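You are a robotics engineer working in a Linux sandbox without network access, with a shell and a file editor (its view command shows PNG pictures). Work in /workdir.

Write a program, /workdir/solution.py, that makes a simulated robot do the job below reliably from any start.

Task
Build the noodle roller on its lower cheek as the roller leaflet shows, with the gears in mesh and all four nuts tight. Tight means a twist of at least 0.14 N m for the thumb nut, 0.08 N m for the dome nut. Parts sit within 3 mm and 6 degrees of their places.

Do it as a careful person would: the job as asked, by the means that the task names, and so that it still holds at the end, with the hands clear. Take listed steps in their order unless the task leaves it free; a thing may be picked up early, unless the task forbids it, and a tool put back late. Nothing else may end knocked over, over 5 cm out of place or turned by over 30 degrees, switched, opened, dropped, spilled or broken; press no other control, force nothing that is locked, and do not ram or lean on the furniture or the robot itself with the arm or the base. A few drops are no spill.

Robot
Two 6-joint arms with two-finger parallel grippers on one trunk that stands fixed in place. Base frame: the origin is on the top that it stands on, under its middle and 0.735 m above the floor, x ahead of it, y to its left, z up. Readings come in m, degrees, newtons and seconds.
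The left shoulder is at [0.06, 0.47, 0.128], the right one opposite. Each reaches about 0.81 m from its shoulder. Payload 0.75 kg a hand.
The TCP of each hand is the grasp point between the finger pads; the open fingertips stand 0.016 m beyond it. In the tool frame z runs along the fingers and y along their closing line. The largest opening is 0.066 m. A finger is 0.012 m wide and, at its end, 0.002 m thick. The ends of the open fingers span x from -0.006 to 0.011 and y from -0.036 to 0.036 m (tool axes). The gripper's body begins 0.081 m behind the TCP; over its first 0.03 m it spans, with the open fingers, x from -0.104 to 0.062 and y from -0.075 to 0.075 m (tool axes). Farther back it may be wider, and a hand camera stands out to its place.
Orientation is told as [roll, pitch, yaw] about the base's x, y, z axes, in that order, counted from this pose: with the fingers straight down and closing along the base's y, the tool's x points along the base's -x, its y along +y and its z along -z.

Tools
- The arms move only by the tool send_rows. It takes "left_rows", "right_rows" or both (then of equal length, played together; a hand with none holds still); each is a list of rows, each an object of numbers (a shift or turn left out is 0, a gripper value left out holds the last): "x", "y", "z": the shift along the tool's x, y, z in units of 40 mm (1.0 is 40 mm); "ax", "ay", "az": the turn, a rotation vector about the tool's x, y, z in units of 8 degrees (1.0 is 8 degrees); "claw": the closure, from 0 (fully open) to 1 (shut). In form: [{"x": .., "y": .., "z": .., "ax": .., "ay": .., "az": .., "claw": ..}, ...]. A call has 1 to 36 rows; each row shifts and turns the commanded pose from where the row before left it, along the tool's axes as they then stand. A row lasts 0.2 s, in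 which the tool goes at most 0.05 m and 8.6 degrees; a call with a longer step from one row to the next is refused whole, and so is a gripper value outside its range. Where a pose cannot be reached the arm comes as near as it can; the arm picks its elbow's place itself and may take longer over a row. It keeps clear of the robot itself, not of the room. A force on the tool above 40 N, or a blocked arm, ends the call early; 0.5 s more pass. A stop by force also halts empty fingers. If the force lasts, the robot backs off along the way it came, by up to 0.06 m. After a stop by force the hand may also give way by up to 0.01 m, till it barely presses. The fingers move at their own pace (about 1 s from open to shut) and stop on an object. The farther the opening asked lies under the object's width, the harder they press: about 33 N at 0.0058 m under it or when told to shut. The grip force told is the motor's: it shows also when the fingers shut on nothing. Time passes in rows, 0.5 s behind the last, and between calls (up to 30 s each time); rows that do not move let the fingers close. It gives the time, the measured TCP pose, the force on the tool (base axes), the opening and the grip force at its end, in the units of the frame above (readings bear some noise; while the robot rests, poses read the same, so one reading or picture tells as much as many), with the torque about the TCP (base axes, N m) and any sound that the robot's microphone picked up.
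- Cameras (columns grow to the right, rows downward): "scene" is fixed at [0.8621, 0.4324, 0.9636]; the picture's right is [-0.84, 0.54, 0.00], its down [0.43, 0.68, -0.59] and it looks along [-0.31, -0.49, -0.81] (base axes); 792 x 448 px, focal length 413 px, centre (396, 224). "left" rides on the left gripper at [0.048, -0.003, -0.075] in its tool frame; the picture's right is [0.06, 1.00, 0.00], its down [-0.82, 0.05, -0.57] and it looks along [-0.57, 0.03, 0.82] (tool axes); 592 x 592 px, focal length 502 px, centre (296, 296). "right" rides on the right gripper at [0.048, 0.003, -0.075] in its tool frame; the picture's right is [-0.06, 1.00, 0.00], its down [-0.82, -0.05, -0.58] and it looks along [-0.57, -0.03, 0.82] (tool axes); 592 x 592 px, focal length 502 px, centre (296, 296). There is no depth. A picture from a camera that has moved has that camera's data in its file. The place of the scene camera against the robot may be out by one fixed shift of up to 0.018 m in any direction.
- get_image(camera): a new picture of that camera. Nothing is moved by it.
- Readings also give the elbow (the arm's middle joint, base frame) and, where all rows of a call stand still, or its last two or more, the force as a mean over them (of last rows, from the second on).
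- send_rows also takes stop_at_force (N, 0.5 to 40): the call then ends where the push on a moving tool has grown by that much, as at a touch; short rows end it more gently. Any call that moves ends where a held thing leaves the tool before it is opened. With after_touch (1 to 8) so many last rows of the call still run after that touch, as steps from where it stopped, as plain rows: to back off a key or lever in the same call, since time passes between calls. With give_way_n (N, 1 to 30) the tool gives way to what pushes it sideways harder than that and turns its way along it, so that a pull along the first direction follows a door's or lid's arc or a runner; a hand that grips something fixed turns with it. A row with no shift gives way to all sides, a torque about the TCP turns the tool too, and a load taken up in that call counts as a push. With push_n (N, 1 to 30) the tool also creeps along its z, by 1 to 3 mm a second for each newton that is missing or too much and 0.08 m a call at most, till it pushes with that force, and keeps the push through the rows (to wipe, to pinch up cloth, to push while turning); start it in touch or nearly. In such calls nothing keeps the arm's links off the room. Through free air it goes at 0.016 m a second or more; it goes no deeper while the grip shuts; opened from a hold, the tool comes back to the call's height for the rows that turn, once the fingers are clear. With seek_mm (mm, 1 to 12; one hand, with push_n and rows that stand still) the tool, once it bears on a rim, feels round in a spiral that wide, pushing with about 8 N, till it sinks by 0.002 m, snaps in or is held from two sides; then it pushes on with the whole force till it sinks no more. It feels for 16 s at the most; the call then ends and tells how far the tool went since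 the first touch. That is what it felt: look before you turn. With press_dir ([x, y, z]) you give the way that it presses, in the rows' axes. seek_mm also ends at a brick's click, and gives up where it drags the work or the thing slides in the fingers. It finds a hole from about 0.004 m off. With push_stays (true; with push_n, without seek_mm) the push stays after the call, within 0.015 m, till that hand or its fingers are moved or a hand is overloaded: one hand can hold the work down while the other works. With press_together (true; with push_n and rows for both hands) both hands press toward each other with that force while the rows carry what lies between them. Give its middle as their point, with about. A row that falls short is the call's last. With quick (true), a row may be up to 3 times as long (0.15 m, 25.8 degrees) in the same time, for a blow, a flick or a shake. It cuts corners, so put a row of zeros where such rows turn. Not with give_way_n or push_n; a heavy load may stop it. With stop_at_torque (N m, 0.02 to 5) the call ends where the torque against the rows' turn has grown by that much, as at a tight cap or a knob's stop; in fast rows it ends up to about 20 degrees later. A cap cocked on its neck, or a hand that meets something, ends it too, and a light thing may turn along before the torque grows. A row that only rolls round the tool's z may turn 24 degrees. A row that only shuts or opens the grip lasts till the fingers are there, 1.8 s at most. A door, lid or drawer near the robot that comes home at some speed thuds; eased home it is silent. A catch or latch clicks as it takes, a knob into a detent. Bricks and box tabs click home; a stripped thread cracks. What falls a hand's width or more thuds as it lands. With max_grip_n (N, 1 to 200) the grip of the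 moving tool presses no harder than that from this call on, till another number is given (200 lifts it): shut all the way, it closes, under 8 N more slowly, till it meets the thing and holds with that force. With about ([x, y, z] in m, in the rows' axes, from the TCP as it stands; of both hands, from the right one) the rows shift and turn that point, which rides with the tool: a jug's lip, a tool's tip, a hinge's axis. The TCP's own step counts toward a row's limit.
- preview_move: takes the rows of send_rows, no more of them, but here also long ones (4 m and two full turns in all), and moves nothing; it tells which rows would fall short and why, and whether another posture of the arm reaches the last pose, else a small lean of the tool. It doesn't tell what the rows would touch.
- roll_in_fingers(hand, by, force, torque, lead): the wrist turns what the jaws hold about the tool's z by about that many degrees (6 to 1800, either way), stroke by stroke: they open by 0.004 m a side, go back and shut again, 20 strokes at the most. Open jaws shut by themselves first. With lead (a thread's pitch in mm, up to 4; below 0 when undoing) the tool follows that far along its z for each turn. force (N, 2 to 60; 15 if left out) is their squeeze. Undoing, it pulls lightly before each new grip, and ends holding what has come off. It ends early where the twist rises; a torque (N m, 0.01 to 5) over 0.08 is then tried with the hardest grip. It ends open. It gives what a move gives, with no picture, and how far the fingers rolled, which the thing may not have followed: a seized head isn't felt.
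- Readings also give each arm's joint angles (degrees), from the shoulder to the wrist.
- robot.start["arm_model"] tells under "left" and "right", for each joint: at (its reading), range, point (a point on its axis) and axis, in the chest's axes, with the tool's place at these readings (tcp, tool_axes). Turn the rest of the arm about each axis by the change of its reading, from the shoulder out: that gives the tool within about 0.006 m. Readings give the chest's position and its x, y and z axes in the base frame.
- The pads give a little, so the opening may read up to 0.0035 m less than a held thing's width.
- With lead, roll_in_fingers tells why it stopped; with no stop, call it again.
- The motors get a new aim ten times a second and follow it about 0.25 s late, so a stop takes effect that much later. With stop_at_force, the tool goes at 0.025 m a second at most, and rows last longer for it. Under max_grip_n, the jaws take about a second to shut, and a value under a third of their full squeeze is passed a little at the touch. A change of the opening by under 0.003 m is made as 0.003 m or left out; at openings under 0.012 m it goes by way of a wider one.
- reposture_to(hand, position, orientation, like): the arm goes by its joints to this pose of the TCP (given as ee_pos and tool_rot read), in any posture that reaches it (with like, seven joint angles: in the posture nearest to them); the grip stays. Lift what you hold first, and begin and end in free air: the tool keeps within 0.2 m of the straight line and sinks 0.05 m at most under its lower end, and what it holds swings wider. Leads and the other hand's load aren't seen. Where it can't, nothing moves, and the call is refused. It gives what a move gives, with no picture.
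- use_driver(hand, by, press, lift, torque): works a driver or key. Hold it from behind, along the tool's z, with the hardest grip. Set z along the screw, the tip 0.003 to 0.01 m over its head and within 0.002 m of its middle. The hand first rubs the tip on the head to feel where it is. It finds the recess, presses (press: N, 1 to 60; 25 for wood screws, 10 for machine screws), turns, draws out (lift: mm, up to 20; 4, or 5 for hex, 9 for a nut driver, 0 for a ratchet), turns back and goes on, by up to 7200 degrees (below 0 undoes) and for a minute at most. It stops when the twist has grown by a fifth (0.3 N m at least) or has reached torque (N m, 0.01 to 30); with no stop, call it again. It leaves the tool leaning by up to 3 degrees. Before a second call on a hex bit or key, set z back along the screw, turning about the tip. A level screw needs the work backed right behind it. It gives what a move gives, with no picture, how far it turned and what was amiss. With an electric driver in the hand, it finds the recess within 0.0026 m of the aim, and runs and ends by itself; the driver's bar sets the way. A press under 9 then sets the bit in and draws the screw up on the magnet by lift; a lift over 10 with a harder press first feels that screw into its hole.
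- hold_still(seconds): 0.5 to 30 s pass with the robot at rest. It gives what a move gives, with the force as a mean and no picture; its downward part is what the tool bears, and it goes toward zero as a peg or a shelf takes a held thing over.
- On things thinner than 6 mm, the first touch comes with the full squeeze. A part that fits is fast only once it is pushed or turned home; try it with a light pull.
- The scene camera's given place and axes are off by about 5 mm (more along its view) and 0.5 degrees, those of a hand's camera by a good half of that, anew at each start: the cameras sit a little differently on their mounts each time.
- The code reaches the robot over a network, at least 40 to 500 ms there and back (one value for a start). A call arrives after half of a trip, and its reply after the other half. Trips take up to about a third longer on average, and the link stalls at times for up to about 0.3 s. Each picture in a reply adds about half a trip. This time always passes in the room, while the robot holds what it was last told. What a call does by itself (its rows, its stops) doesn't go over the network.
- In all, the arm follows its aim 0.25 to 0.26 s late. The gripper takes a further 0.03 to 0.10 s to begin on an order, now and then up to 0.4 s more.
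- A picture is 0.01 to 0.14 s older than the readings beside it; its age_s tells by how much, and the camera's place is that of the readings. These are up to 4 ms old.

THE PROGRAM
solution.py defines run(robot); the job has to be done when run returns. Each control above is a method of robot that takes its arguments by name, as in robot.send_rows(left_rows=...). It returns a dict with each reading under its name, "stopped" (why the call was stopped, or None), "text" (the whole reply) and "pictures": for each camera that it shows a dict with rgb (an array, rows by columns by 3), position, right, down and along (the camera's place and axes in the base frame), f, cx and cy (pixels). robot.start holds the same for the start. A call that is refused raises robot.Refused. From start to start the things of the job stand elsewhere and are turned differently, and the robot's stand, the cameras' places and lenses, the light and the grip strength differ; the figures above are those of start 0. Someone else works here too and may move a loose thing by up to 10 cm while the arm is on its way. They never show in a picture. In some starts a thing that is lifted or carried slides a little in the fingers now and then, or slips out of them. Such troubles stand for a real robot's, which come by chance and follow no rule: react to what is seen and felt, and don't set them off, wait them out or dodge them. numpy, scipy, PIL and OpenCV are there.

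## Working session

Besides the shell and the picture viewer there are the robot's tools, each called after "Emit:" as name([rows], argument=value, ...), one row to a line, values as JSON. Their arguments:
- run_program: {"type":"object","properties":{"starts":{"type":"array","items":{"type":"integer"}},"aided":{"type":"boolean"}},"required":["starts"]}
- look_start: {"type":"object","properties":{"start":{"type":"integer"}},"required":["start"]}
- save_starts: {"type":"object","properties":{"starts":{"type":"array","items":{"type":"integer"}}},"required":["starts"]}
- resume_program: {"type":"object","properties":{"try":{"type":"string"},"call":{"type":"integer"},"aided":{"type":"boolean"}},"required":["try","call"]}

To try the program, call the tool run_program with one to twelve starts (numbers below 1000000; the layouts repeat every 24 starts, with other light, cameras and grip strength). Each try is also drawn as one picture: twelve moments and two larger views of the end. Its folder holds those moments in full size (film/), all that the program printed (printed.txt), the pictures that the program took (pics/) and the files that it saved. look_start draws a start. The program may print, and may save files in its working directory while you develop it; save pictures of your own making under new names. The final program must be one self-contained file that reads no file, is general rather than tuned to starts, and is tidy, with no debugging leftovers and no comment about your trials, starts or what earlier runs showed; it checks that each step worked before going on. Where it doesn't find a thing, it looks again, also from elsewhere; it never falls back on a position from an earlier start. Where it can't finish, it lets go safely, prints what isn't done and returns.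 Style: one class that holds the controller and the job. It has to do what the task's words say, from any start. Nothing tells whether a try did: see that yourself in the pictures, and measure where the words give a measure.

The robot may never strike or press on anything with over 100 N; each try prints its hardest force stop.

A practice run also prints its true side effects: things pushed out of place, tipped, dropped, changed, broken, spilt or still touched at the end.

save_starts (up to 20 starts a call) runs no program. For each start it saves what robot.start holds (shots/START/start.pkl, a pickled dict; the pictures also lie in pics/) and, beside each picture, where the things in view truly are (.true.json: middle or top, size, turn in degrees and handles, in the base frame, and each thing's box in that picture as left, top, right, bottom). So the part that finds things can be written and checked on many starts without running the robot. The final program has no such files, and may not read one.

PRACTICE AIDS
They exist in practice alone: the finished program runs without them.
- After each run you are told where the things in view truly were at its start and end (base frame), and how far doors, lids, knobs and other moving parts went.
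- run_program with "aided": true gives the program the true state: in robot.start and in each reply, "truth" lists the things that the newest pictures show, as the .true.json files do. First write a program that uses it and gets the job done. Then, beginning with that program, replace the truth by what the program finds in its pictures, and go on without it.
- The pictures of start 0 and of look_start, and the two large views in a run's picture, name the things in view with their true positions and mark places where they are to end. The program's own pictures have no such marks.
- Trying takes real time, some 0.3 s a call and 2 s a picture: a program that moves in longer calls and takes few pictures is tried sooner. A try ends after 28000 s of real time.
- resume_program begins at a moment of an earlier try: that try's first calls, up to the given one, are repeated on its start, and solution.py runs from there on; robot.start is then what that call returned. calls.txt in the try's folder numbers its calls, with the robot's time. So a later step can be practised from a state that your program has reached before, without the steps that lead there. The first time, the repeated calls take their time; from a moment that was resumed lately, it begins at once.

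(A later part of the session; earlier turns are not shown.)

```bash
cd /workdir && ls && wc -l src/*.py && cat tmp/s1.txt | cut -c1-200 | head -40; echo ----; cat tmp/s2.txt | cut -c1-200 | head -40; ps aux | grep python | head
```

```text
__pycache__
dev
exp
lay
pics
runs
shots
solution.py
src
src_023
src_ctx3
src_ctx4
src_ctx5
src_ctx6
src_ctx7
src_ctx8
start0
tmp
   281 src/a_geometry.py
   220 src/b_shapes.py
   566 src/c_vision.py
   423 src/d_control.py
    88 src/e_finding.py
   191 src/f_planning.py
   273 src/g_handling.py
   167 src/h_nuts.py
    87 src/i_job.py
  2296 total
   TROUBLE search
1 ('bush', "Trouble('search')", ['<module>:30', 'fill:2250', 'next_move:2235', 'sb:16']) calls 17 sim 32s cpu 32s
2 [True, True] calls 692 sim 1705s cpu 82s
3 [True, True] calls 537 sim 1281s cpu 116s
4 [True, True] calls 511 sim 1236s cpu 66s
5 [True, True] calls 501 sim 1156s cpu 83s
6 [True, True] calls 576 sim 1377s cpu 124s
7 [True, True] calls 496 sim 1179s cpu 84s
   TROUBLE search
8 ('gear', "Trouble('search')", ['<module>:30', 'fill:2250', 'next_move:2235', 'sb:16']) calls 403 sim 965s cpu 54s
----
12 [True, True] calls 682 sim 1675s cpu 98s
16 [True, True] calls 557 sim 1311s cpu 76s
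17 ('bush', 'AttributeError("\'types.SimpleNamespace\' object has no attribute \'rgb\'")', ['<module>:30', 'fill:2254', 'set_down:1853', 'refind:1551', 'detect:1503', 'mat_colour:854', 'colour_logs:84
18 [True, True] calls 585 sim 1385s cpu 112s
19 [True, True] calls 517 sim 1202s cpu 108s
20 [True, True] calls 486 sim 1123s cpu 62s
21 [True, True] calls 541 sim 1285s cpu 138s
agent    10423  0.0  0.0   7696  3220 ?        S    09:30   0:00 timeout 2500 python3 tmp/smoke.py 1 2 3 4 5 6 7 8 9 10 11 0
agent    10424  0.0  0.0   7696  3276 ?        S    09:30   0:00 timeout 2500 python3 tmp/smoke.py 12 16 17 18 19 20 21 22 23 13 14 15
agent    10471  0.0  0.0   4320  2624 ?        S    09:40   0:00 grep python
```

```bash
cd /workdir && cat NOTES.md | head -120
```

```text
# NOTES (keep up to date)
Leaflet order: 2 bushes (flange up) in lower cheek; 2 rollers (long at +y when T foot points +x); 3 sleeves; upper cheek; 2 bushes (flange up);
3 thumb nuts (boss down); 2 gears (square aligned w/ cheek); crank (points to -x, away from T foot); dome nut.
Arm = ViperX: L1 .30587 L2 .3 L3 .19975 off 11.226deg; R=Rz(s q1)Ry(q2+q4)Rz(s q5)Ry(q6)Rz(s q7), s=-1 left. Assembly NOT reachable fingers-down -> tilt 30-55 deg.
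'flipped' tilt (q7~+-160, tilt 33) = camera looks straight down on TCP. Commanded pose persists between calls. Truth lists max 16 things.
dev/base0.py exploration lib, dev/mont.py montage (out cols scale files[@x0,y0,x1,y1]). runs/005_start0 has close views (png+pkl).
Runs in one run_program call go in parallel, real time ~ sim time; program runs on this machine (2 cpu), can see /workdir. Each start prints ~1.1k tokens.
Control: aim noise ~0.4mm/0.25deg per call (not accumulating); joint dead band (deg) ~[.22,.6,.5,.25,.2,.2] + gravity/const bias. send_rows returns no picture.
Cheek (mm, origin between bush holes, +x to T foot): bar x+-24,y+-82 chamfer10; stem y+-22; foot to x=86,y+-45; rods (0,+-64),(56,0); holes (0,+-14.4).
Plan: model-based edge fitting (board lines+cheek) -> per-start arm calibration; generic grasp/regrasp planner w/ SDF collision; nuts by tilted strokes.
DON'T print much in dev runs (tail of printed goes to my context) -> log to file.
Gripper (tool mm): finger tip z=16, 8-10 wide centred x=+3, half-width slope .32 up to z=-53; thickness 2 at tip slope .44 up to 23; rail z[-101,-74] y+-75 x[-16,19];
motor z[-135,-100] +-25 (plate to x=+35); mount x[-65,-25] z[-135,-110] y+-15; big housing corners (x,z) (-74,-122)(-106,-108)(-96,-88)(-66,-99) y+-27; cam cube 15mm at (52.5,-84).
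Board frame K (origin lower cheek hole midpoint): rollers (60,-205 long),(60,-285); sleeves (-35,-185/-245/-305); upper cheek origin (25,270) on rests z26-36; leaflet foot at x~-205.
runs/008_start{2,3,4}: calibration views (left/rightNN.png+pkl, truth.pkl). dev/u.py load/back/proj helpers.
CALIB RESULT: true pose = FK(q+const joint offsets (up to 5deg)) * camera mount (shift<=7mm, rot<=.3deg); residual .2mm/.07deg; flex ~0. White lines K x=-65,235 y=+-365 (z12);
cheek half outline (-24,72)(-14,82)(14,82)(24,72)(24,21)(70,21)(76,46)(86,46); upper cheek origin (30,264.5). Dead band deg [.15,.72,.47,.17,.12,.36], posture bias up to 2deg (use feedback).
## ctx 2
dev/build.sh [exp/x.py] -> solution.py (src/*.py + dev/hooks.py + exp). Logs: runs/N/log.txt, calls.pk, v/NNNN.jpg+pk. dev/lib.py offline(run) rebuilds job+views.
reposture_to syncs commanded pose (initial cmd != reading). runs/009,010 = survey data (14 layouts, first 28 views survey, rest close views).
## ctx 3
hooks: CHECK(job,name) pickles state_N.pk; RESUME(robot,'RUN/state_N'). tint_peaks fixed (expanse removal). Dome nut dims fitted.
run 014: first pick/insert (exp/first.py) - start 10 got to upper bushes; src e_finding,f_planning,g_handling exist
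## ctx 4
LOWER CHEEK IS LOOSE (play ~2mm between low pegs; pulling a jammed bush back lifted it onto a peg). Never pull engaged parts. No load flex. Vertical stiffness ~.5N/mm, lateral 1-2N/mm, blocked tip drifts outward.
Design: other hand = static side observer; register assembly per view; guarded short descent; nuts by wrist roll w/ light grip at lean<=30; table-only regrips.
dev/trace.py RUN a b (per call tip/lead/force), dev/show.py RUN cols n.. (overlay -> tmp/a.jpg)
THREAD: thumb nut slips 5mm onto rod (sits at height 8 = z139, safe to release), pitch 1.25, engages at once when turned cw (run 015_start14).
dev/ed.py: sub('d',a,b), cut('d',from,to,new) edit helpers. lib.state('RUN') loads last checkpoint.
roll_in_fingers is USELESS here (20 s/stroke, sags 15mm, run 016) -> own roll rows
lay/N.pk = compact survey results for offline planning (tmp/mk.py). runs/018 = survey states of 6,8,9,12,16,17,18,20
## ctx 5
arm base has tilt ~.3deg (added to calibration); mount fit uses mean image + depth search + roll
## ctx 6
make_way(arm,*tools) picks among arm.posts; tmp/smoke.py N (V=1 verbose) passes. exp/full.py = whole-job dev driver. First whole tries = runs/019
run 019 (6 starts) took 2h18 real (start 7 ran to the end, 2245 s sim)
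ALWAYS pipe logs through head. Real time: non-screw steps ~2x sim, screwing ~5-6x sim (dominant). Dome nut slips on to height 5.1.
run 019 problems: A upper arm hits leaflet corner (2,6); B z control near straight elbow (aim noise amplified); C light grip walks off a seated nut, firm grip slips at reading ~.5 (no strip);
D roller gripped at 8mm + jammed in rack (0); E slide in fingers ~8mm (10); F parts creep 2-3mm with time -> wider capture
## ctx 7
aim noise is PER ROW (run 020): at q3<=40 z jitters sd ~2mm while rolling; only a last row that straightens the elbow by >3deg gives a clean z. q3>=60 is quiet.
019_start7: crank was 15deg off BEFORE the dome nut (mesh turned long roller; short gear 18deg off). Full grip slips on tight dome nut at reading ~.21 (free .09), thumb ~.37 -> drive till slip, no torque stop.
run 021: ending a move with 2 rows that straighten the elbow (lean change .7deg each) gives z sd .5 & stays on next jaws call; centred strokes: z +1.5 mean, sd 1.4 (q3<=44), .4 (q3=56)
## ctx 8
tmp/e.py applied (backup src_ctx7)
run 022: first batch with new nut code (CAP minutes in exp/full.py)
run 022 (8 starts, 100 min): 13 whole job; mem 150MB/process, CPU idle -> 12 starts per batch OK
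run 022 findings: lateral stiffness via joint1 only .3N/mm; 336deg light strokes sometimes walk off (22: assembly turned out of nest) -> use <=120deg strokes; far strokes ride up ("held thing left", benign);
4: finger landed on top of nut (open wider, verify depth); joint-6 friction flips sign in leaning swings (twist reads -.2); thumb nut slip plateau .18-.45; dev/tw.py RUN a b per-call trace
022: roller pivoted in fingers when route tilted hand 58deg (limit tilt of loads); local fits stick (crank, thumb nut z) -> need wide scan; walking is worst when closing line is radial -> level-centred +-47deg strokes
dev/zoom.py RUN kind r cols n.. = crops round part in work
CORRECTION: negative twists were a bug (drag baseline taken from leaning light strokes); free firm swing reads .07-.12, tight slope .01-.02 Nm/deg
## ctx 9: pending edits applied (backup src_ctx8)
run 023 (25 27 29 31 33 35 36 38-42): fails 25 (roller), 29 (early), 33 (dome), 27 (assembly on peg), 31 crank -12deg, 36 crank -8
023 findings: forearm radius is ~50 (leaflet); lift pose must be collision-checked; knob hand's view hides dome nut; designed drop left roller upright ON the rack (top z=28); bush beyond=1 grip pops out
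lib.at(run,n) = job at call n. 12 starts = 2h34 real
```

```bash
cd /workdir && cat src/f_planning.py src/i_job.py
```

```text
    # ------------------------------------------------------------ choosing grips

    def misgiving(self, tools):
        """What it costs to try attitudes of the hand again that have led to mishaps in this step."""
        return sum(4.0 * ((tools[..., :3, :3] * failed[:3, :3]).sum((-1, -2)) > 2.85) for failed in self.failures[1:])

    def stance(self, arm, tools, opening, solids, rise):
        """Joint angles for tool poses that the hand has to leave straight upward, and what speaks against each."""
        joints, raised = self.solve(arm, tools), self.solve(arm, shift(z=rise) @ tools)
        margin = np.minimum(self.margin(arm, joints), self.margin(arm, raised))
        slope, upward = np.abs(tools[:, 2, 1]), tools[:, 2, 2]
        lowest = (tools[:, 2, :3] @ HAND_CORNERS.T).min(1) + tools[:, 2, 3]
        cost = 25 / (np.abs(margin) + 3) + 12 * slope + 4 * (1 + upward) + self.misgiving(tools)
        cost[(margin < 0) | (slope > 0.5) | (upward > 0.1) | (lowest < 2 * MM)] = np.inf
        return Record(arm=arm, joints=joints, raised=raised, cost=cost, opening=opening, solids=solids, crowding={})

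    def crowding(self, stance, index):
        """What the things around add to the cost of one of a stance's poses, and of the way up from it."""
        if index not in stance.crowding:
            cost = 0.0
            for joints, least in zip(np.linspace(stance.joints[index], stance.raised[index], 3), (0.5, 1, 1.5)):
                hand = stance.arm, joints, stance.solids, stance.opening
                room = self.room(*hand, caution=3.5)
                if room < 0 and (room < -0.012 or self.room(*hand, caution=least) < 0):
                    cost = np.inf
                    break
                cost = max(cost, -0.5 * room / MM)
            stance.crowding[index] = cost
        return stance.crowding[index]

    def easiest(self, stance, bound=np.inf):
        """The cost and the number of a stance's best pose; the number is None if no cost is under the bound."""
        best = None
        for index in np.argsort(stance.cost):
            if stance.cost[index] >= bound:
                break
            if stance.cost[index] + self.crowding(stance, index) < bound:
                bound, best = stance.cost[index] + stance.crowding[index], index
        return bound, best

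    def grips(self, arm, part, site, pose, rise):
        """The stance for a site's grips, with the part in a pose."""
        key = arm.hand, id(site), pose.tobytes()
        if key not in self.stances:
            solids = self.solids(part) + solids_at(pose, part.shape.solids)
            self.stances[key] = self.stance(arm, pose @ site.tools, site.width + JAW_PLAY, solids, rise)
        return self.stances[key]

    def transfer(self, part, start, goal=None, bound=np.inf):
        """The best way to bring a part to a pose, or else to its seat, in one grip; None if none is under the bound."""
        end, rise = (self.seat_pose(part), part.seat.depth + HOVER) if goal is None else (goal, LIFT)
        keyed = goal is None or part.shape.period == 360
        turns, plan = np.arange(0, 360, keyed * part.shape.period or 10), None
        for site, arm in product(GRIP_SITES[part.kind], self.arms.values()):
            if site is JOURNAL and max(tilt_of(start), tilt_of(end)) > 25:
                continue
            take = self.grips(arm, part, site, start, LIFT)
            costs = take.cost + site.cost + site.blindness * (goal is None)
            first = np.flatnonzero(costs < bound)
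            if not len(first):
                continue
            put = self.grips(arm, part, site, end, rise)
            first, turn = grid(first, turns)
            last = (first + turn * len(AZIMUTHS) // 360) % len(AZIMUTHS)
            costs = costs[first] + put.cost[last] + abs(take.joints[first] - put.joints[last])[:, 5] / 80
            for k in np.argsort(costs):
                if costs[k] >= bound:
                    break
                known = costs[k] + put.crowding.get(last[k], 0)
                if known < bound and known + self.crowding(take, first[k]) < bound:
                    cost = costs[k] + take.crowding[first[k]] + self.crowding(put, last[k])
                    if cost < bound:
                        bound, plan = cost, Record(cost=cost, part=part, arm=arm, site=site, tool=site.tools[first[k]],
                                                   turn=spin("z", turn[k]), goal=goal)
        return plan

    def free_spots(self, part):
        """Roomy places on the board: one handy for each arm, and one for both."""
        x, y = grid(np.arange(-0.03, 0.205, 0.01), np.arange(-0.33, 0.335, 0.01))
        spots, cramped = np.c_[x, y, np.full_like(x, BOARD_TOP)], 0
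        things = [solid for solid in self.solids(part) if solid is not self.fixtures[0]]
        for height, wanted, weight in ((0.005, part.shape.radius + 0.03, 10), (0.11, 0.095, 2)):
            room = np.min([distances(spots + (0, 0, height), solid) for solid in things], axis=0)
            cramped += weight * np.maximum(wanted - room, 0)
        far = [abs(norm((spots - placed(arm.base, arm.shoulder))[:, :2]) - 0.45) for arm in self.arms.values()]
        return spots[np.unique([(cramped + strain).argmin() for strain in (*far, np.maximum(*far))])]

    def resting_places(self, part):
        """Poses in which the part can be set down, each with the upright pose at the same place."""
        own = [shift(*np.array(place) * MM) for kind, place in KIT_PLACES if kind == part.kind and kind != "sleeve"]
        places = [(pose, pose) for pose in own]
        for spot in self.free_spots(part):
            poses = [resting(part.shape, attitude, spot) for attitude in RESTS[part.kind]]
            places += [(pose, (own + poses)[0]) for pose in poses]
        return sorted(places, key=lambda place: tilt_of(place[0]) > 45)

    def choose(self, seat):
        """The next move toward filling a seat: straight there, or to where the part can be gripped better; or None."""
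        self.stances, best = {}, Record(cost=90.0, part=None)
        parts = [part for part in self.parts if part.kind == seat.kind and part.home is None]
        for part in parts:
            part.seat, part.turn = seat, np.eye(4)
            part.mate = min(self.fitted(seat.mate), key=lambda mate: norm((mate.home - seat.pose)[:3, 3]))
            best = self.transfer(part, part.pose, None, best.cost) or best
        for part in parts:
            for goal, upright in self.resting_places(part) if best.cost > REGRIP_COST + 5 else []:
                lying = int(tilt_of(goal) > 45)
                allowed = best.cost - REGRIP_COST * (1 + lying)
                first = self.transfer(part, part.pose, goal, allowed - 2)
                for end, more in [(None, 0)] + lying * [(upright, 2 * REGRIP_COST)] if first else []:
                    second = self.transfer(part, goal, end, allowed - first.cost - more)
                    if second:
                        first.cost += second.cost + more + best.cost - allowed
                        best = first
                        break
        return best if best.part else None

    # ------------------------------------------------------------ choosing how to turn nuts

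    def over_nut(self, nut, attitude, height, bite):
        """The tool pose whose axis goes through a nut at this height, with the fingertips a bite past its top."""
        middle = placed(self.seat_pose(nut), (0, 0, height + THREADS[nut.kind].top - 4.5 * MM))
        return shift(*middle) @ attitude @ shift(z=bite + 4.5 * MM * attitude[..., 2, 2] - FINGERTIP[2])

    def stroke(self, nut, stance, height, solids, firm=False):
        """The best stroke for a nut at this height: a tool pose, and the angles between which it can turn clockwise.

        A light stroke rolls the wrist; a firm one swings the whole hand round the nut's own axis.
        """
        def leeway(angles):
            swung = about(self.seat_pose(nut)[:3, 3], spin("z", -angles)) @ tool
            tools, reached = swung if firm else tool @ spin("z", angles), 0
            for angle, joints, slope in zip(angles, self.solve(arm, tools), np.abs(tools[:, 2, 1])):
                if (slope > min(0.3, (2 * bite - 7 * MM) / width) or self.margin(arm, joints) < 0
                        or self.room(arm, joints + SAG, solids, width + JAW_PLAY, caution=0.5) < 0):
                    break
                reached = angle
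            return reached

        arm, width = stance.arm, THREADS[nut.kind].width
        turns, best = np.linspace(0, 24 if firm else 47, 9), Record(worth=0, length=0)
        for bite in BITES:
            if best.length < 2 * turns[-1]:
                tool = self.over_nut(nut, stance.attitude, height, bite) @ shift(-(2.5 if firm else 1.5) * MM)
                first, last = leeway(-turns), leeway(turns)
                worth = (last - first) * (bite + 10 * MM)
                if worth > best.worth:
                    best = Record(worth=worth, tool=tool, first=first, last=last, length=last - first)
        return best

    def upright_attitudes(self, nut):
        """For each arm and several directions, the least lean at which it reaches the nut; the least come first."""
        found, leans = [], np.arange(0, 50)
        for arm, swing in product(self.arms.values(), (0, -15, 15, -30, 30, -50, 50)):
            attitudes = leaning(heading(nut.pose[:3, 3] - placed(arm.base, arm.shoulder)) + swing, leans)
            tools = self.over_nut(nut, attitudes, 0, 8 * MM) @ spin("z", 180)
            elbow = self.solve(arm, tools)[:, 2] - max(arm.offsets[2], 0)
            raised = self.solve(arm, shift(z=8 * MM) @ tools @ shift(z=-HOVER))
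            for index in np.flatnonzero((elbow > np.where(leans < 10, 55, 34)) & (self.margin(arm, raised) > 0))[:1]:
                found.append((leans[index] + abs(swing) / 50, arm, attitudes[index]))
        return sorted(found, key=lambda entry: entry[0])

    def knob_hold(self, arm, more_solids):
        """A hand's best grip on the crank's knob; its cost is infinite if there is none."""
        (crank,) = self.fitted("crank")
        holds = self.stance(arm, crank.pose @ KNOB.tools, KNOB.width + JAW_PLAY, self.solids() + more_solids, LIFT)
        cost, index = self.easiest(holds)
        return Record(cost=cost, arm=arm, tool=KNOB.tools[index or 0], joints=holds.joints[index or 0])

    def nut_stance(self, nut):
        """How a hand best stands over a nut, and for the dome nut how the other one holds the crank meanwhile."""
        best = Record(cost=np.inf)
        for cost, arm, attitude in self.upright_attitudes(nut):
            solids, hold = self.solids(nut), None
            if nut.kind == "dome nut" and cost + 11 < best.cost:
                tool = self.over_nut(nut, attitude, 0, 8 * MM)
                rolling = solids_at(tool, ROLLING_HAND) + self.body(arm, self.solve(arm, tool))[-1:]
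                hold = self.knob_hold(self.other(arm), rolling)
                cost += hold.cost
                solids += self.body(hold.arm, hold.joints, KNOB.width + JAW_PLAY)
            for roll in (180, 0, 135, 225, 90, 270, 45, 315):
                stance = Record(arm=arm, attitude=attitude @ spin("z", roll), hold=hold, rise=MM, twists=[],
                                drags=[WRIST_DRAG] * 3, cost=cost + 4 * abs(np.sin(np.radians(roll))))
                if stance.cost + 11 < best.cost and abs(stance.attitude[2, 1]) < 0.15:
                    light, firm = (self.stroke(nut, stance, 0, solids, firm).worth for firm in (False, True))
                    stance.cost += 20 / light + 2 / firm + self.misgiving(stance.attitude) if light * firm else np.inf
                    best = min(best, stance, key=lambda option: option.cost)
        if best.cost == np.inf:
            raise Trouble(f"there is no room to turn the {nut.kind}")
        return best

    # ------------------------------------------------------------ the sequence

    def recover(self):
        """After a mishap: frees both hands, and sees where the part in work has got to."""
        for arm in self.arms.values():
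            part, arm.friction, arm.doubt = arm.held, np.zeros((6, 2)), FRICTION_DOUBT
            if part:
                self.jaws(arm, 0)
                part.pose = self.tool(arm) @ part.grip
                if arm.width < 2 * MM:
                    arm.held = part.holder = None
            elif self.reply[f"{arm.hand}_grip_force"] > 2:
                self.jaws(arm, arm.width + JAW_PLAY)
            self.regain(arm)
        part = self.in_work
        if part and part.holder:
            self.put_aside(part.holder)
        elif part and part.home is None and not self.find_on_mate(part):
            self.refind(part)
        self.in_work = None

    def next_move(self, seat):
        plan = self.choose(seat)
        if plan is None:
            self.search_bench(len(self.failures) + 1)
            plan = self.choose(seat)
        if plan is None:
            raise Trouble(f"no {seat.kind} is found within reach")
        return plan

    def fill(self, seat):
        """Carries out one step of the leaflet, trying anew after a mishap."""
        self.failures, part, troubled = [], None, False
        for _ in range(MISHAPS + 10):
            try:
                if troubled:
                    self.recover()
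                troubled = False
                if part is None or part.home is None:
                    plan = self.next_move(seat)
                    part = self.in_work = plan.part
                    self.pick(plan)
                    if plan.goal is not None:
                        self.set_down(plan.arm, plan.goal @ plan.turn)
                        continue
                    self.insert(plan.arm)
                if seat.kind in THREADS and not part.tight:
                    LOG(quiet=CHECK(self, 'screw'))
                    self.screw(part)
                if seat.kind == "dome nut":
                    self.aim_crank(part)
                return
            except (Trouble, self.robot.Refused) as trouble:
                LOG('TROUBLE', trouble)
                self.failures.append(self.tool(self.last_moved))
                if len(self.failures) > MISHAPS:
                    raise
                troubled = True
        raise Trouble(f"the {seat.kind} cannot be brought to its seat")

    def withdraw(self):
        """Lets go of everything and takes both hands away."""
        for step in (self.recover, *[lambda arm=arm: self.park(arm) for arm in self.arms.values()] * 2):
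            try:
                step()
            except (Trouble, self.robot.Refused) as trouble:
                LOG('TROUBLE', trouble)
                continue

    def run(self):
        left_to_do = list(SEATS)
        try:
            self.find_bench()
            for arm in self.arms.values():
                self.survey(arm)
            self.detect(self.views)
            while left_to_do:
                self.fill(left_to_do[0])
                left_to_do.pop(0)
        except (Trouble, self.robot.Refused) as trouble:
            print(f"Stopped, as {trouble}. Not fitted: {', '.join(seat.kind for seat in left_to_do)}.")
        self.withdraw()


def run(robot):
    RollerBuilder(robot).run()
```

```bash
cd /workdir && cat src/b_shapes.py
```

```text
# ---------------------------------------------------------------- the kit (mm)

def circle(radius, x=0, y=0, count=40):
    angle = np.linspace(0, 2 * np.pi, count, endpoint=False)
    return np.c_[x + radius * np.cos(angle), y + radius * np.sin(angle)]


def rectangle(x0, x1, y0, y1):
    return np.array([(x0, y0), (x1, y0), (x1, y1), (x0, y1)], float)


def square(side):
    return rectangle(-side / 2, side / 2, -side / 2, side / 2)


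def edge(a, b, face, other_face, sharp, spacing):
    """Samples of an edge: place, direction, both faces' normals, whether it is a crease, length."""
    length = norm(b - a)
    count = max(1, round(length / spacing))
    return [np.r_[(a + (b - a) * (k + 0.5) / count) * MM, unit(b - a), face, other_face, sharp, length * MM / count]
            for k in range(count)]


def loft(levels, spacing=1.6, ends=(True, True)):
    """Edges of a body through anticlockwise outlines, each given with its height."""
    rings = [np.c_[outline, np.full(len(outline), height)] for outline, height in levels]
    walls = [unit(np.cross(np.roll(low + high, -1, 0) - low - high, high - low)) for low, high in zip(rings, rings[1:])]
    up = np.tile([0.0, 0, 1], (len(rings[0]), 1))
    faces = [-up] + walls + [up]
    samples = []
    for k, ring in enumerate(rings):
        wanted = ends[0] if k == 0 else ends[1] or k < len(walls)
        for i, corner in enumerate(ring):
            if wanted:
                below, above = faces[k][i], faces[k + 1][i]
                samples += edge(corner, ring[(i + 1) % len(ring)], below, above, below @ above < 0.5, spacing)
            if k < len(walls):
                before, after = walls[k][i - 1], walls[k][i]
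                samples += edge(corner, rings[k + 1][i], before, after, before @ after < 0.1, spacing)
    return samples


def prism(outline, bottom, top, **options):
    return loft([(outline, bottom), (outline, top)], **options)


def mouth(outline, height, facing, spacing=1.6):
    """Edges of a hole's rim in a face that looks up (1) or down (-1)."""
    ring, face = np.c_[outline, np.full(len(outline), height)][::-1], (0, 0, facing)
    return [sample for a, b in zip(ring, np.roll(ring, -1, 0)) for sample in edge(a, b, face, face, True, spacing)]


def turned(profile, x=0, y=0, count=40, **options):
    """Edges of a round body, from its radii and their heights."""
    return loft([(circle(radius, x, y, count), height) for radius, height in profile], **options)


def gear_outline():
    tooth = [(11.55, -10.1), (14.85, -6), (16.7, -2.1), (16.7, 2.1), (14.85, 6), (11.55, 10.1)]
    return np.array([(radius * np.cos(angle), radius * np.sin(angle)) for middle in range(0, 360, 30)
                     for radius, offset in tooth for angle in [np.radians(middle + offset)]])


def shape(edges, solids, period=0, middle=None):
    """A model; it looks the same again when turned about its z by the period (0: by any angle)."""
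    edges = np.array(edges)
    _, spread_out = np.unique(np.round(edges[:, :3] / (5 * MM)), axis=0, return_index=True)
    middle = (edges[:, :3].min(0) + edges[:, :3].max(0)) / 2 if middle is None else np.array(middle) * MM
    return Record(edges=edges, points=edges[spread_out, :3], solids=solids, period=period, middle=middle,
                  radius=norm(edges[:, :3] - middle).max())


def joined(parts):
    """One model of several parts of the assembly."""
    edges = [np.c_[placed(part.home, part.shape.edges[:, :3]),
                   part.shape.edges[:, 3:12] @ np.kron(np.eye(3), part.home[:3, :3].T), part.shape.edges[:, 12:]]
             for part in parts]
    return shape(np.vstack(edges), [solid for part in parts for solid in solids_at(part.home, part.shape.solids)], 360)


def roller_shape(square_top, thread_top=None):
    edges = (turned([(4.9, 0), (6, 1.1), (6, 13)], count=24) + prism(circle(14), 13, 103.4, spacing=3)
             + prism(circle(6, count=24), 103.4, 123)
             + loft([(square(7.7), 123), (square(7.7), square_top - 0.5), (square(6.8), square_top)]))
    solids = [drum(6, 1, 13), drum(14, 13, 103.4), drum(6, 103.4, 123),
              block((-3.8, -3.8, 123), (3.8, 3.8, square_top - 0.5))]
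    if thread_top:
        edges += turned([(2.85, square_top), (2.85, thread_top - 1.2), (1.7, thread_top)], count=16)
        solids.append(drum(2.85, square_top, thread_top - 0.8))
    return shape(edges, solids, 90)


BOARD_TOP = 12 * MM
RODS = [(58, 0), (0, 64), (0, -64)]
LONG_AXLE, SHORT_AXLE = AXLES = [(0, 14.6), (0, -14.6)]
CHEEK_SIDE = [(86, 46), (76, 46), (70, 21), (24, 21), (24, 72), (14, 82), (-14, 82), (-24, 72)]
CHEEK_OUTLINE = np.array(CHEEK_SIDE + [(x, -y) for x, y in CHEEK_SIDE[::-1]], float)
CHEEK_SOLIDS = [block((-24, -72, 0), (24, 72, 10)), block((-14, -82, 0), (14, 82, 10)),
                block((24, -21, 0), (76, 21, 10)), block((76, -46, 0), (86, 46, 10))]
CHEEK_EDGES = prism(CHEEK_OUTLINE, 0, 10, spacing=2.5, ends=(False, True))
BUSH_HOLES = [sample for axle in AXLES for sample in mouth(circle(9.77, *axle, 24), 10, 1)]

SHAPES = {
    "lower cheek": shape(CHEEK_EDGES + BUSH_HOLES, CHEEK_SOLIDS, 360),
    "rod": shape(turned([(3.9, 0), (3.9, 120.8), (2.7, 122)], count=24, ends=(False, True)), [drum(4, 0, 121.3)]),
    "upper cheek": shape(
        CHEEK_EDGES + BUSH_HOLES + [sample for rod in RODS for sample in mouth(circle(5.15, *rod, 16), 10, 1)],
        CHEEK_SOLIDS, 360, (17, 0, 5)),
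    "bush": shape(
        prism(circle(12.53), 9, 16) + turned([(8, 0), (8.9, 0.9), (8.9, 9)])
        + mouth(circle(7.1, count=24), 16, 1) + mouth(circle(6.7, count=24), 0, -1),
        [drum(12.5, 9, 16), drum(8.9, 0.7, 9)]),
    "thumb nut": shape(
        prism(circle(13.5), 4, 15) + prism(circle(8, count=24), 0, 4)
        + mouth(circle(4.35, count=16), 15, 1) + mouth(circle(4.9, count=16), 0, -1),
        [drum(13.5, 4, 15), drum(8, 0, 4)]),
    "dome nut": shape(
        prism(circle(10.8), 0.4, 11.4) + turned([(10.4, 11.4), (8.4, 16), (4.3, 19.1)], ends=(False, True))
        + mouth(circle(3.8, count=16), 0, -1), [drum(10.8, 0.4, 11.4), drum(8.4, 11.4, 16), drum(4.3, 16, 19)]),
    "gear": shape(
        prism(gear_outline(), 0, 10) + mouth(square(8.35), 10, 1) + mouth(square(8.35), 0, -1),
        [drum(11.6, 0, 10)] + [solid for angle in range(0, 180, 30)
                               for solid in solids_at(spin("z", angle), [block((-15.3, -1.7, 0), (15.3, 1.7, 10))])], 90),
    "crank": shape(
        prism(circle(9.5), 0, 16) + prism(rectangle(0, 60, -5.55, 5.55), 11.6, 15.6)
        + turned([(4.6, 16), (8.1, 21), (8.1, 42), (4.6, 46.2)], 55)
        + mouth(square(8.4), 16, 1) + mouth(square(8.4), 0, -1),
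        [drum(9.5, 0, 16), block((7, -5.5, 11.6), (60, 5.5, 15.6)), drum(8, 21, 42, 55), drum(4.6, 16, 46, 55)],
        360, (18, 0, 13)),
    "sleeve": shape(
        prism(circle(7.95, count=32), 0, 99, spacing=3) + mouth(circle(4.55, count=16), 99, 1)
        + mouth(circle(4.55, count=16), 0, -1), [drum(8, 0, 99)]),
    "short roller": roller_shape(134),
    "long roller": roller_shape(149, 159),
}
LEAFLET = shape(mouth(rectangle(-305, 0, -211, 211), 0, 1, spacing=8), [block((-305, -211, -4), (0, 211, 0))])
LEAFLET_SLOPE = 60.6
BOARD_LINE = np.array(mouth(rectangle(-65.5, 236.2, -365.7, 366.2), 11.75, 1, spacing=5))
BOARD = block((-80, -380, 0), (250, 380, 12))
FIXTURES = [BOARD, block((40, -312, 12), (80, -188, 28)), drum(4, 12, 29, 169, 275),
            block((160, 323, 12), (180, 335, 24)), block((10, 182, 12), (50, 198, 26)),
            block((10, 332, 12), (50, 348, 26)), block((101, 235, 12), (115, 295, 26)),
            *[drum(4, 12, 34, -35, y) for y in (-190, -250, -310)],
            *[drum(5.5, 12, 24, x, side * y) for x, y in ((91.5, 30), (-30, 50), (0, 88)) for side in (-1, 1)]]
KIT_PLACES = [("lower cheek", (0, 0, 12)), ("upper cheek", (30, 265, 26)), ("long roller", (60, -210, 14.3)),
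              ("short roller", (60, -290, 14.3)), ("sleeve", (-35, -190, 12)), ("sleeve", (-35, -250, 12)),
              ("sleeve", (-35, -310, 12)), *[("rod", (*rod, 22)) for rod in RODS]]


# ---------------------------------------------------------------- grips and seats (mm)

AZIMUTHS, LEANS = grid(np.arange(0, 360, 10), np.arange(-180, 180, 3))


def grip_site(width, low, high, x=0, y=0, beyond=5, every=10, first=0, cost=0.0):
    """Tool poses in a part's frame that take an upright band of it, for each azimuth and lean.

    Their blindness tells how far the part's foot is out of the hand camera's sight.
    """
    sine, cosine = np.sin(np.radians(LEANS)), np.cos(np.radians(LEANS))
    height = (low + high) / 2 - np.clip(2 * cosine, -1, 1) * ((high - low) / 2 - 1.2 - 5 * np.abs(sine))
    tools = (shift(x * MM, y * MM) @ spin("z", AZIMUTHS) @ shift(beyond * sine * MM, 0, height * MM)
             @ leaning(0, LEANS) @ shift(*-FINGERTIP))
    foot = inverse(tools @ shift(0.048, 0, -0.075) @ spin("y", -35))[:, :3, 3]
    return Record(width=width * MM, tools=tools, centre=np.array([x, y, (low + high) / 2]) * MM,
                  blindness=0.2 * np.maximum(np.degrees(np.arccos(unit(foot)[:, 2])) - 22, 0),
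                  cost=np.where((AZIMUTHS - first) % every, np.inf, cost))


JOURNAL, BARREL = grip_site(12, 106, 123, beyond=7), grip_site(28, 60, 80, beyond=9, cost=20)
GRIP_SITES = {
    "bush": [grip_site(25, 9, 16), grip_site(25, 9, 16, beyond=3, cost=2), grip_site(25, 11, 16, cost=8)],
    "thumb nut": [grip_site(27, 3, 15), grip_site(27, 8, 15, beyond=3, cost=4)],
    "dome nut": [grip_site(21.5, 1, 11.4), grip_site(21.5, 5, 11.4, beyond=3, cost=4)],
    "gear": [grip_site(33.4, 1, 10, every=30), grip_site(33.4, 4, 10, beyond=3, every=30, cost=4)],
    "sleeve": [grip_site(16, 79, 99, beyond=11), grip_site(16, 76, 99, beyond=3.5, cost=3)],
    "short roller": [JOURNAL, BARREL],
    "long roller": [JOURNAL, BARREL],
    "crank": [grip_site(19, 2, 16, beyond=7), grip_site(16.2, 23, 42, x=55, beyond=9, cost=3),
              grip_site(19, 0, 11, beyond=3, cost=3), grip_site(16.2, 21, 42, x=55, beyond=3.5, cost=4)],
    "upper cheek": ([grip_site(42, -4, 10, x=x, every=180, cost=(x - 17) / 4) for x in (32, 37, 44, 52)]
                    + [grip_site(48, -4, 10, y=side * y, every=180, first=90, cost=cost)
                       for side in (-1, 1) for y, cost in ((30, 13), (34, 8.5), (41, 10), (50, 12.5))]
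                    + [grip_site(42, 0, 10, x=34, every=180, cost=10)]
                    + [grip_site(48, 0, 10, y=y, every=180, first=90, cost=14) for y in (-32, 32)]),
}


THREADS = {"thumb nut": Record(pitch=1.25 * MM, top=15 * MM, width=27 * MM, twist=0.14),
           "dome nut": Record(pitch=1.0 * MM, top=11.4 * MM, width=21.6 * MM, twist=0.08)}
BITES = np.array([13, 10, 8.5, 7, 5.5]) * MM
KNOB = GRIP_SITES["crank"][1]
FRAMEWORK = ("lower cheek", "rod", "sleeve", "upper cheek")
KEYED = ("gear", "crank")
TURNING = KEYED + ("short roller", "long roller")


def seat(kind, place, height, depth, mate, yaw=0):
    """Where a part ends in the assembly, how far above that it first meets its mate, and the mate's kind.

    Its spare is the height at which it may be let go.
    """
    return Record(kind=kind, pose=shift(*np.array([*place, height]) * MM) @ spin("z", yaw), depth=depth * MM, mate=mate,
                  spare=(depth - 3 if kind in THREADS else 1.5) * MM)


ROD_ENDS = 23 * MM
SEATS = [
    *[seat("bush", axle, 13, 9, "lower cheek") for axle in (SHORT_AXLE, LONG_AXLE)],
    seat("short roller", SHORT_AXLE, 16, 13, "bush", yaw=15), seat("long roller", LONG_AXLE, 16, 13, "bush"),
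    *[seat("sleeve", rod, 22, 122, "rod") for rod in RODS],
    seat("upper cheek", (0, 0), 121, 54, "lower cheek"),
    seat("bush", SHORT_AXLE, 122, 28, "short roller"), seat("bush", LONG_AXLE, 122, 53, "long roller"),
    *[seat("thumb nut", rod, 131, 13, "rod") for rod in RODS],
    seat("gear", SHORT_AXLE, 139, 11, "short roller", yaw=15), seat("gear", LONG_AXLE, 139, 36, "long roller"),
    seat("crank", LONG_AXLE, 149, 26, "long roller", yaw=180),
    seat("dome nut", LONG_AXLE, 165, 10, "long roller"),
]
```

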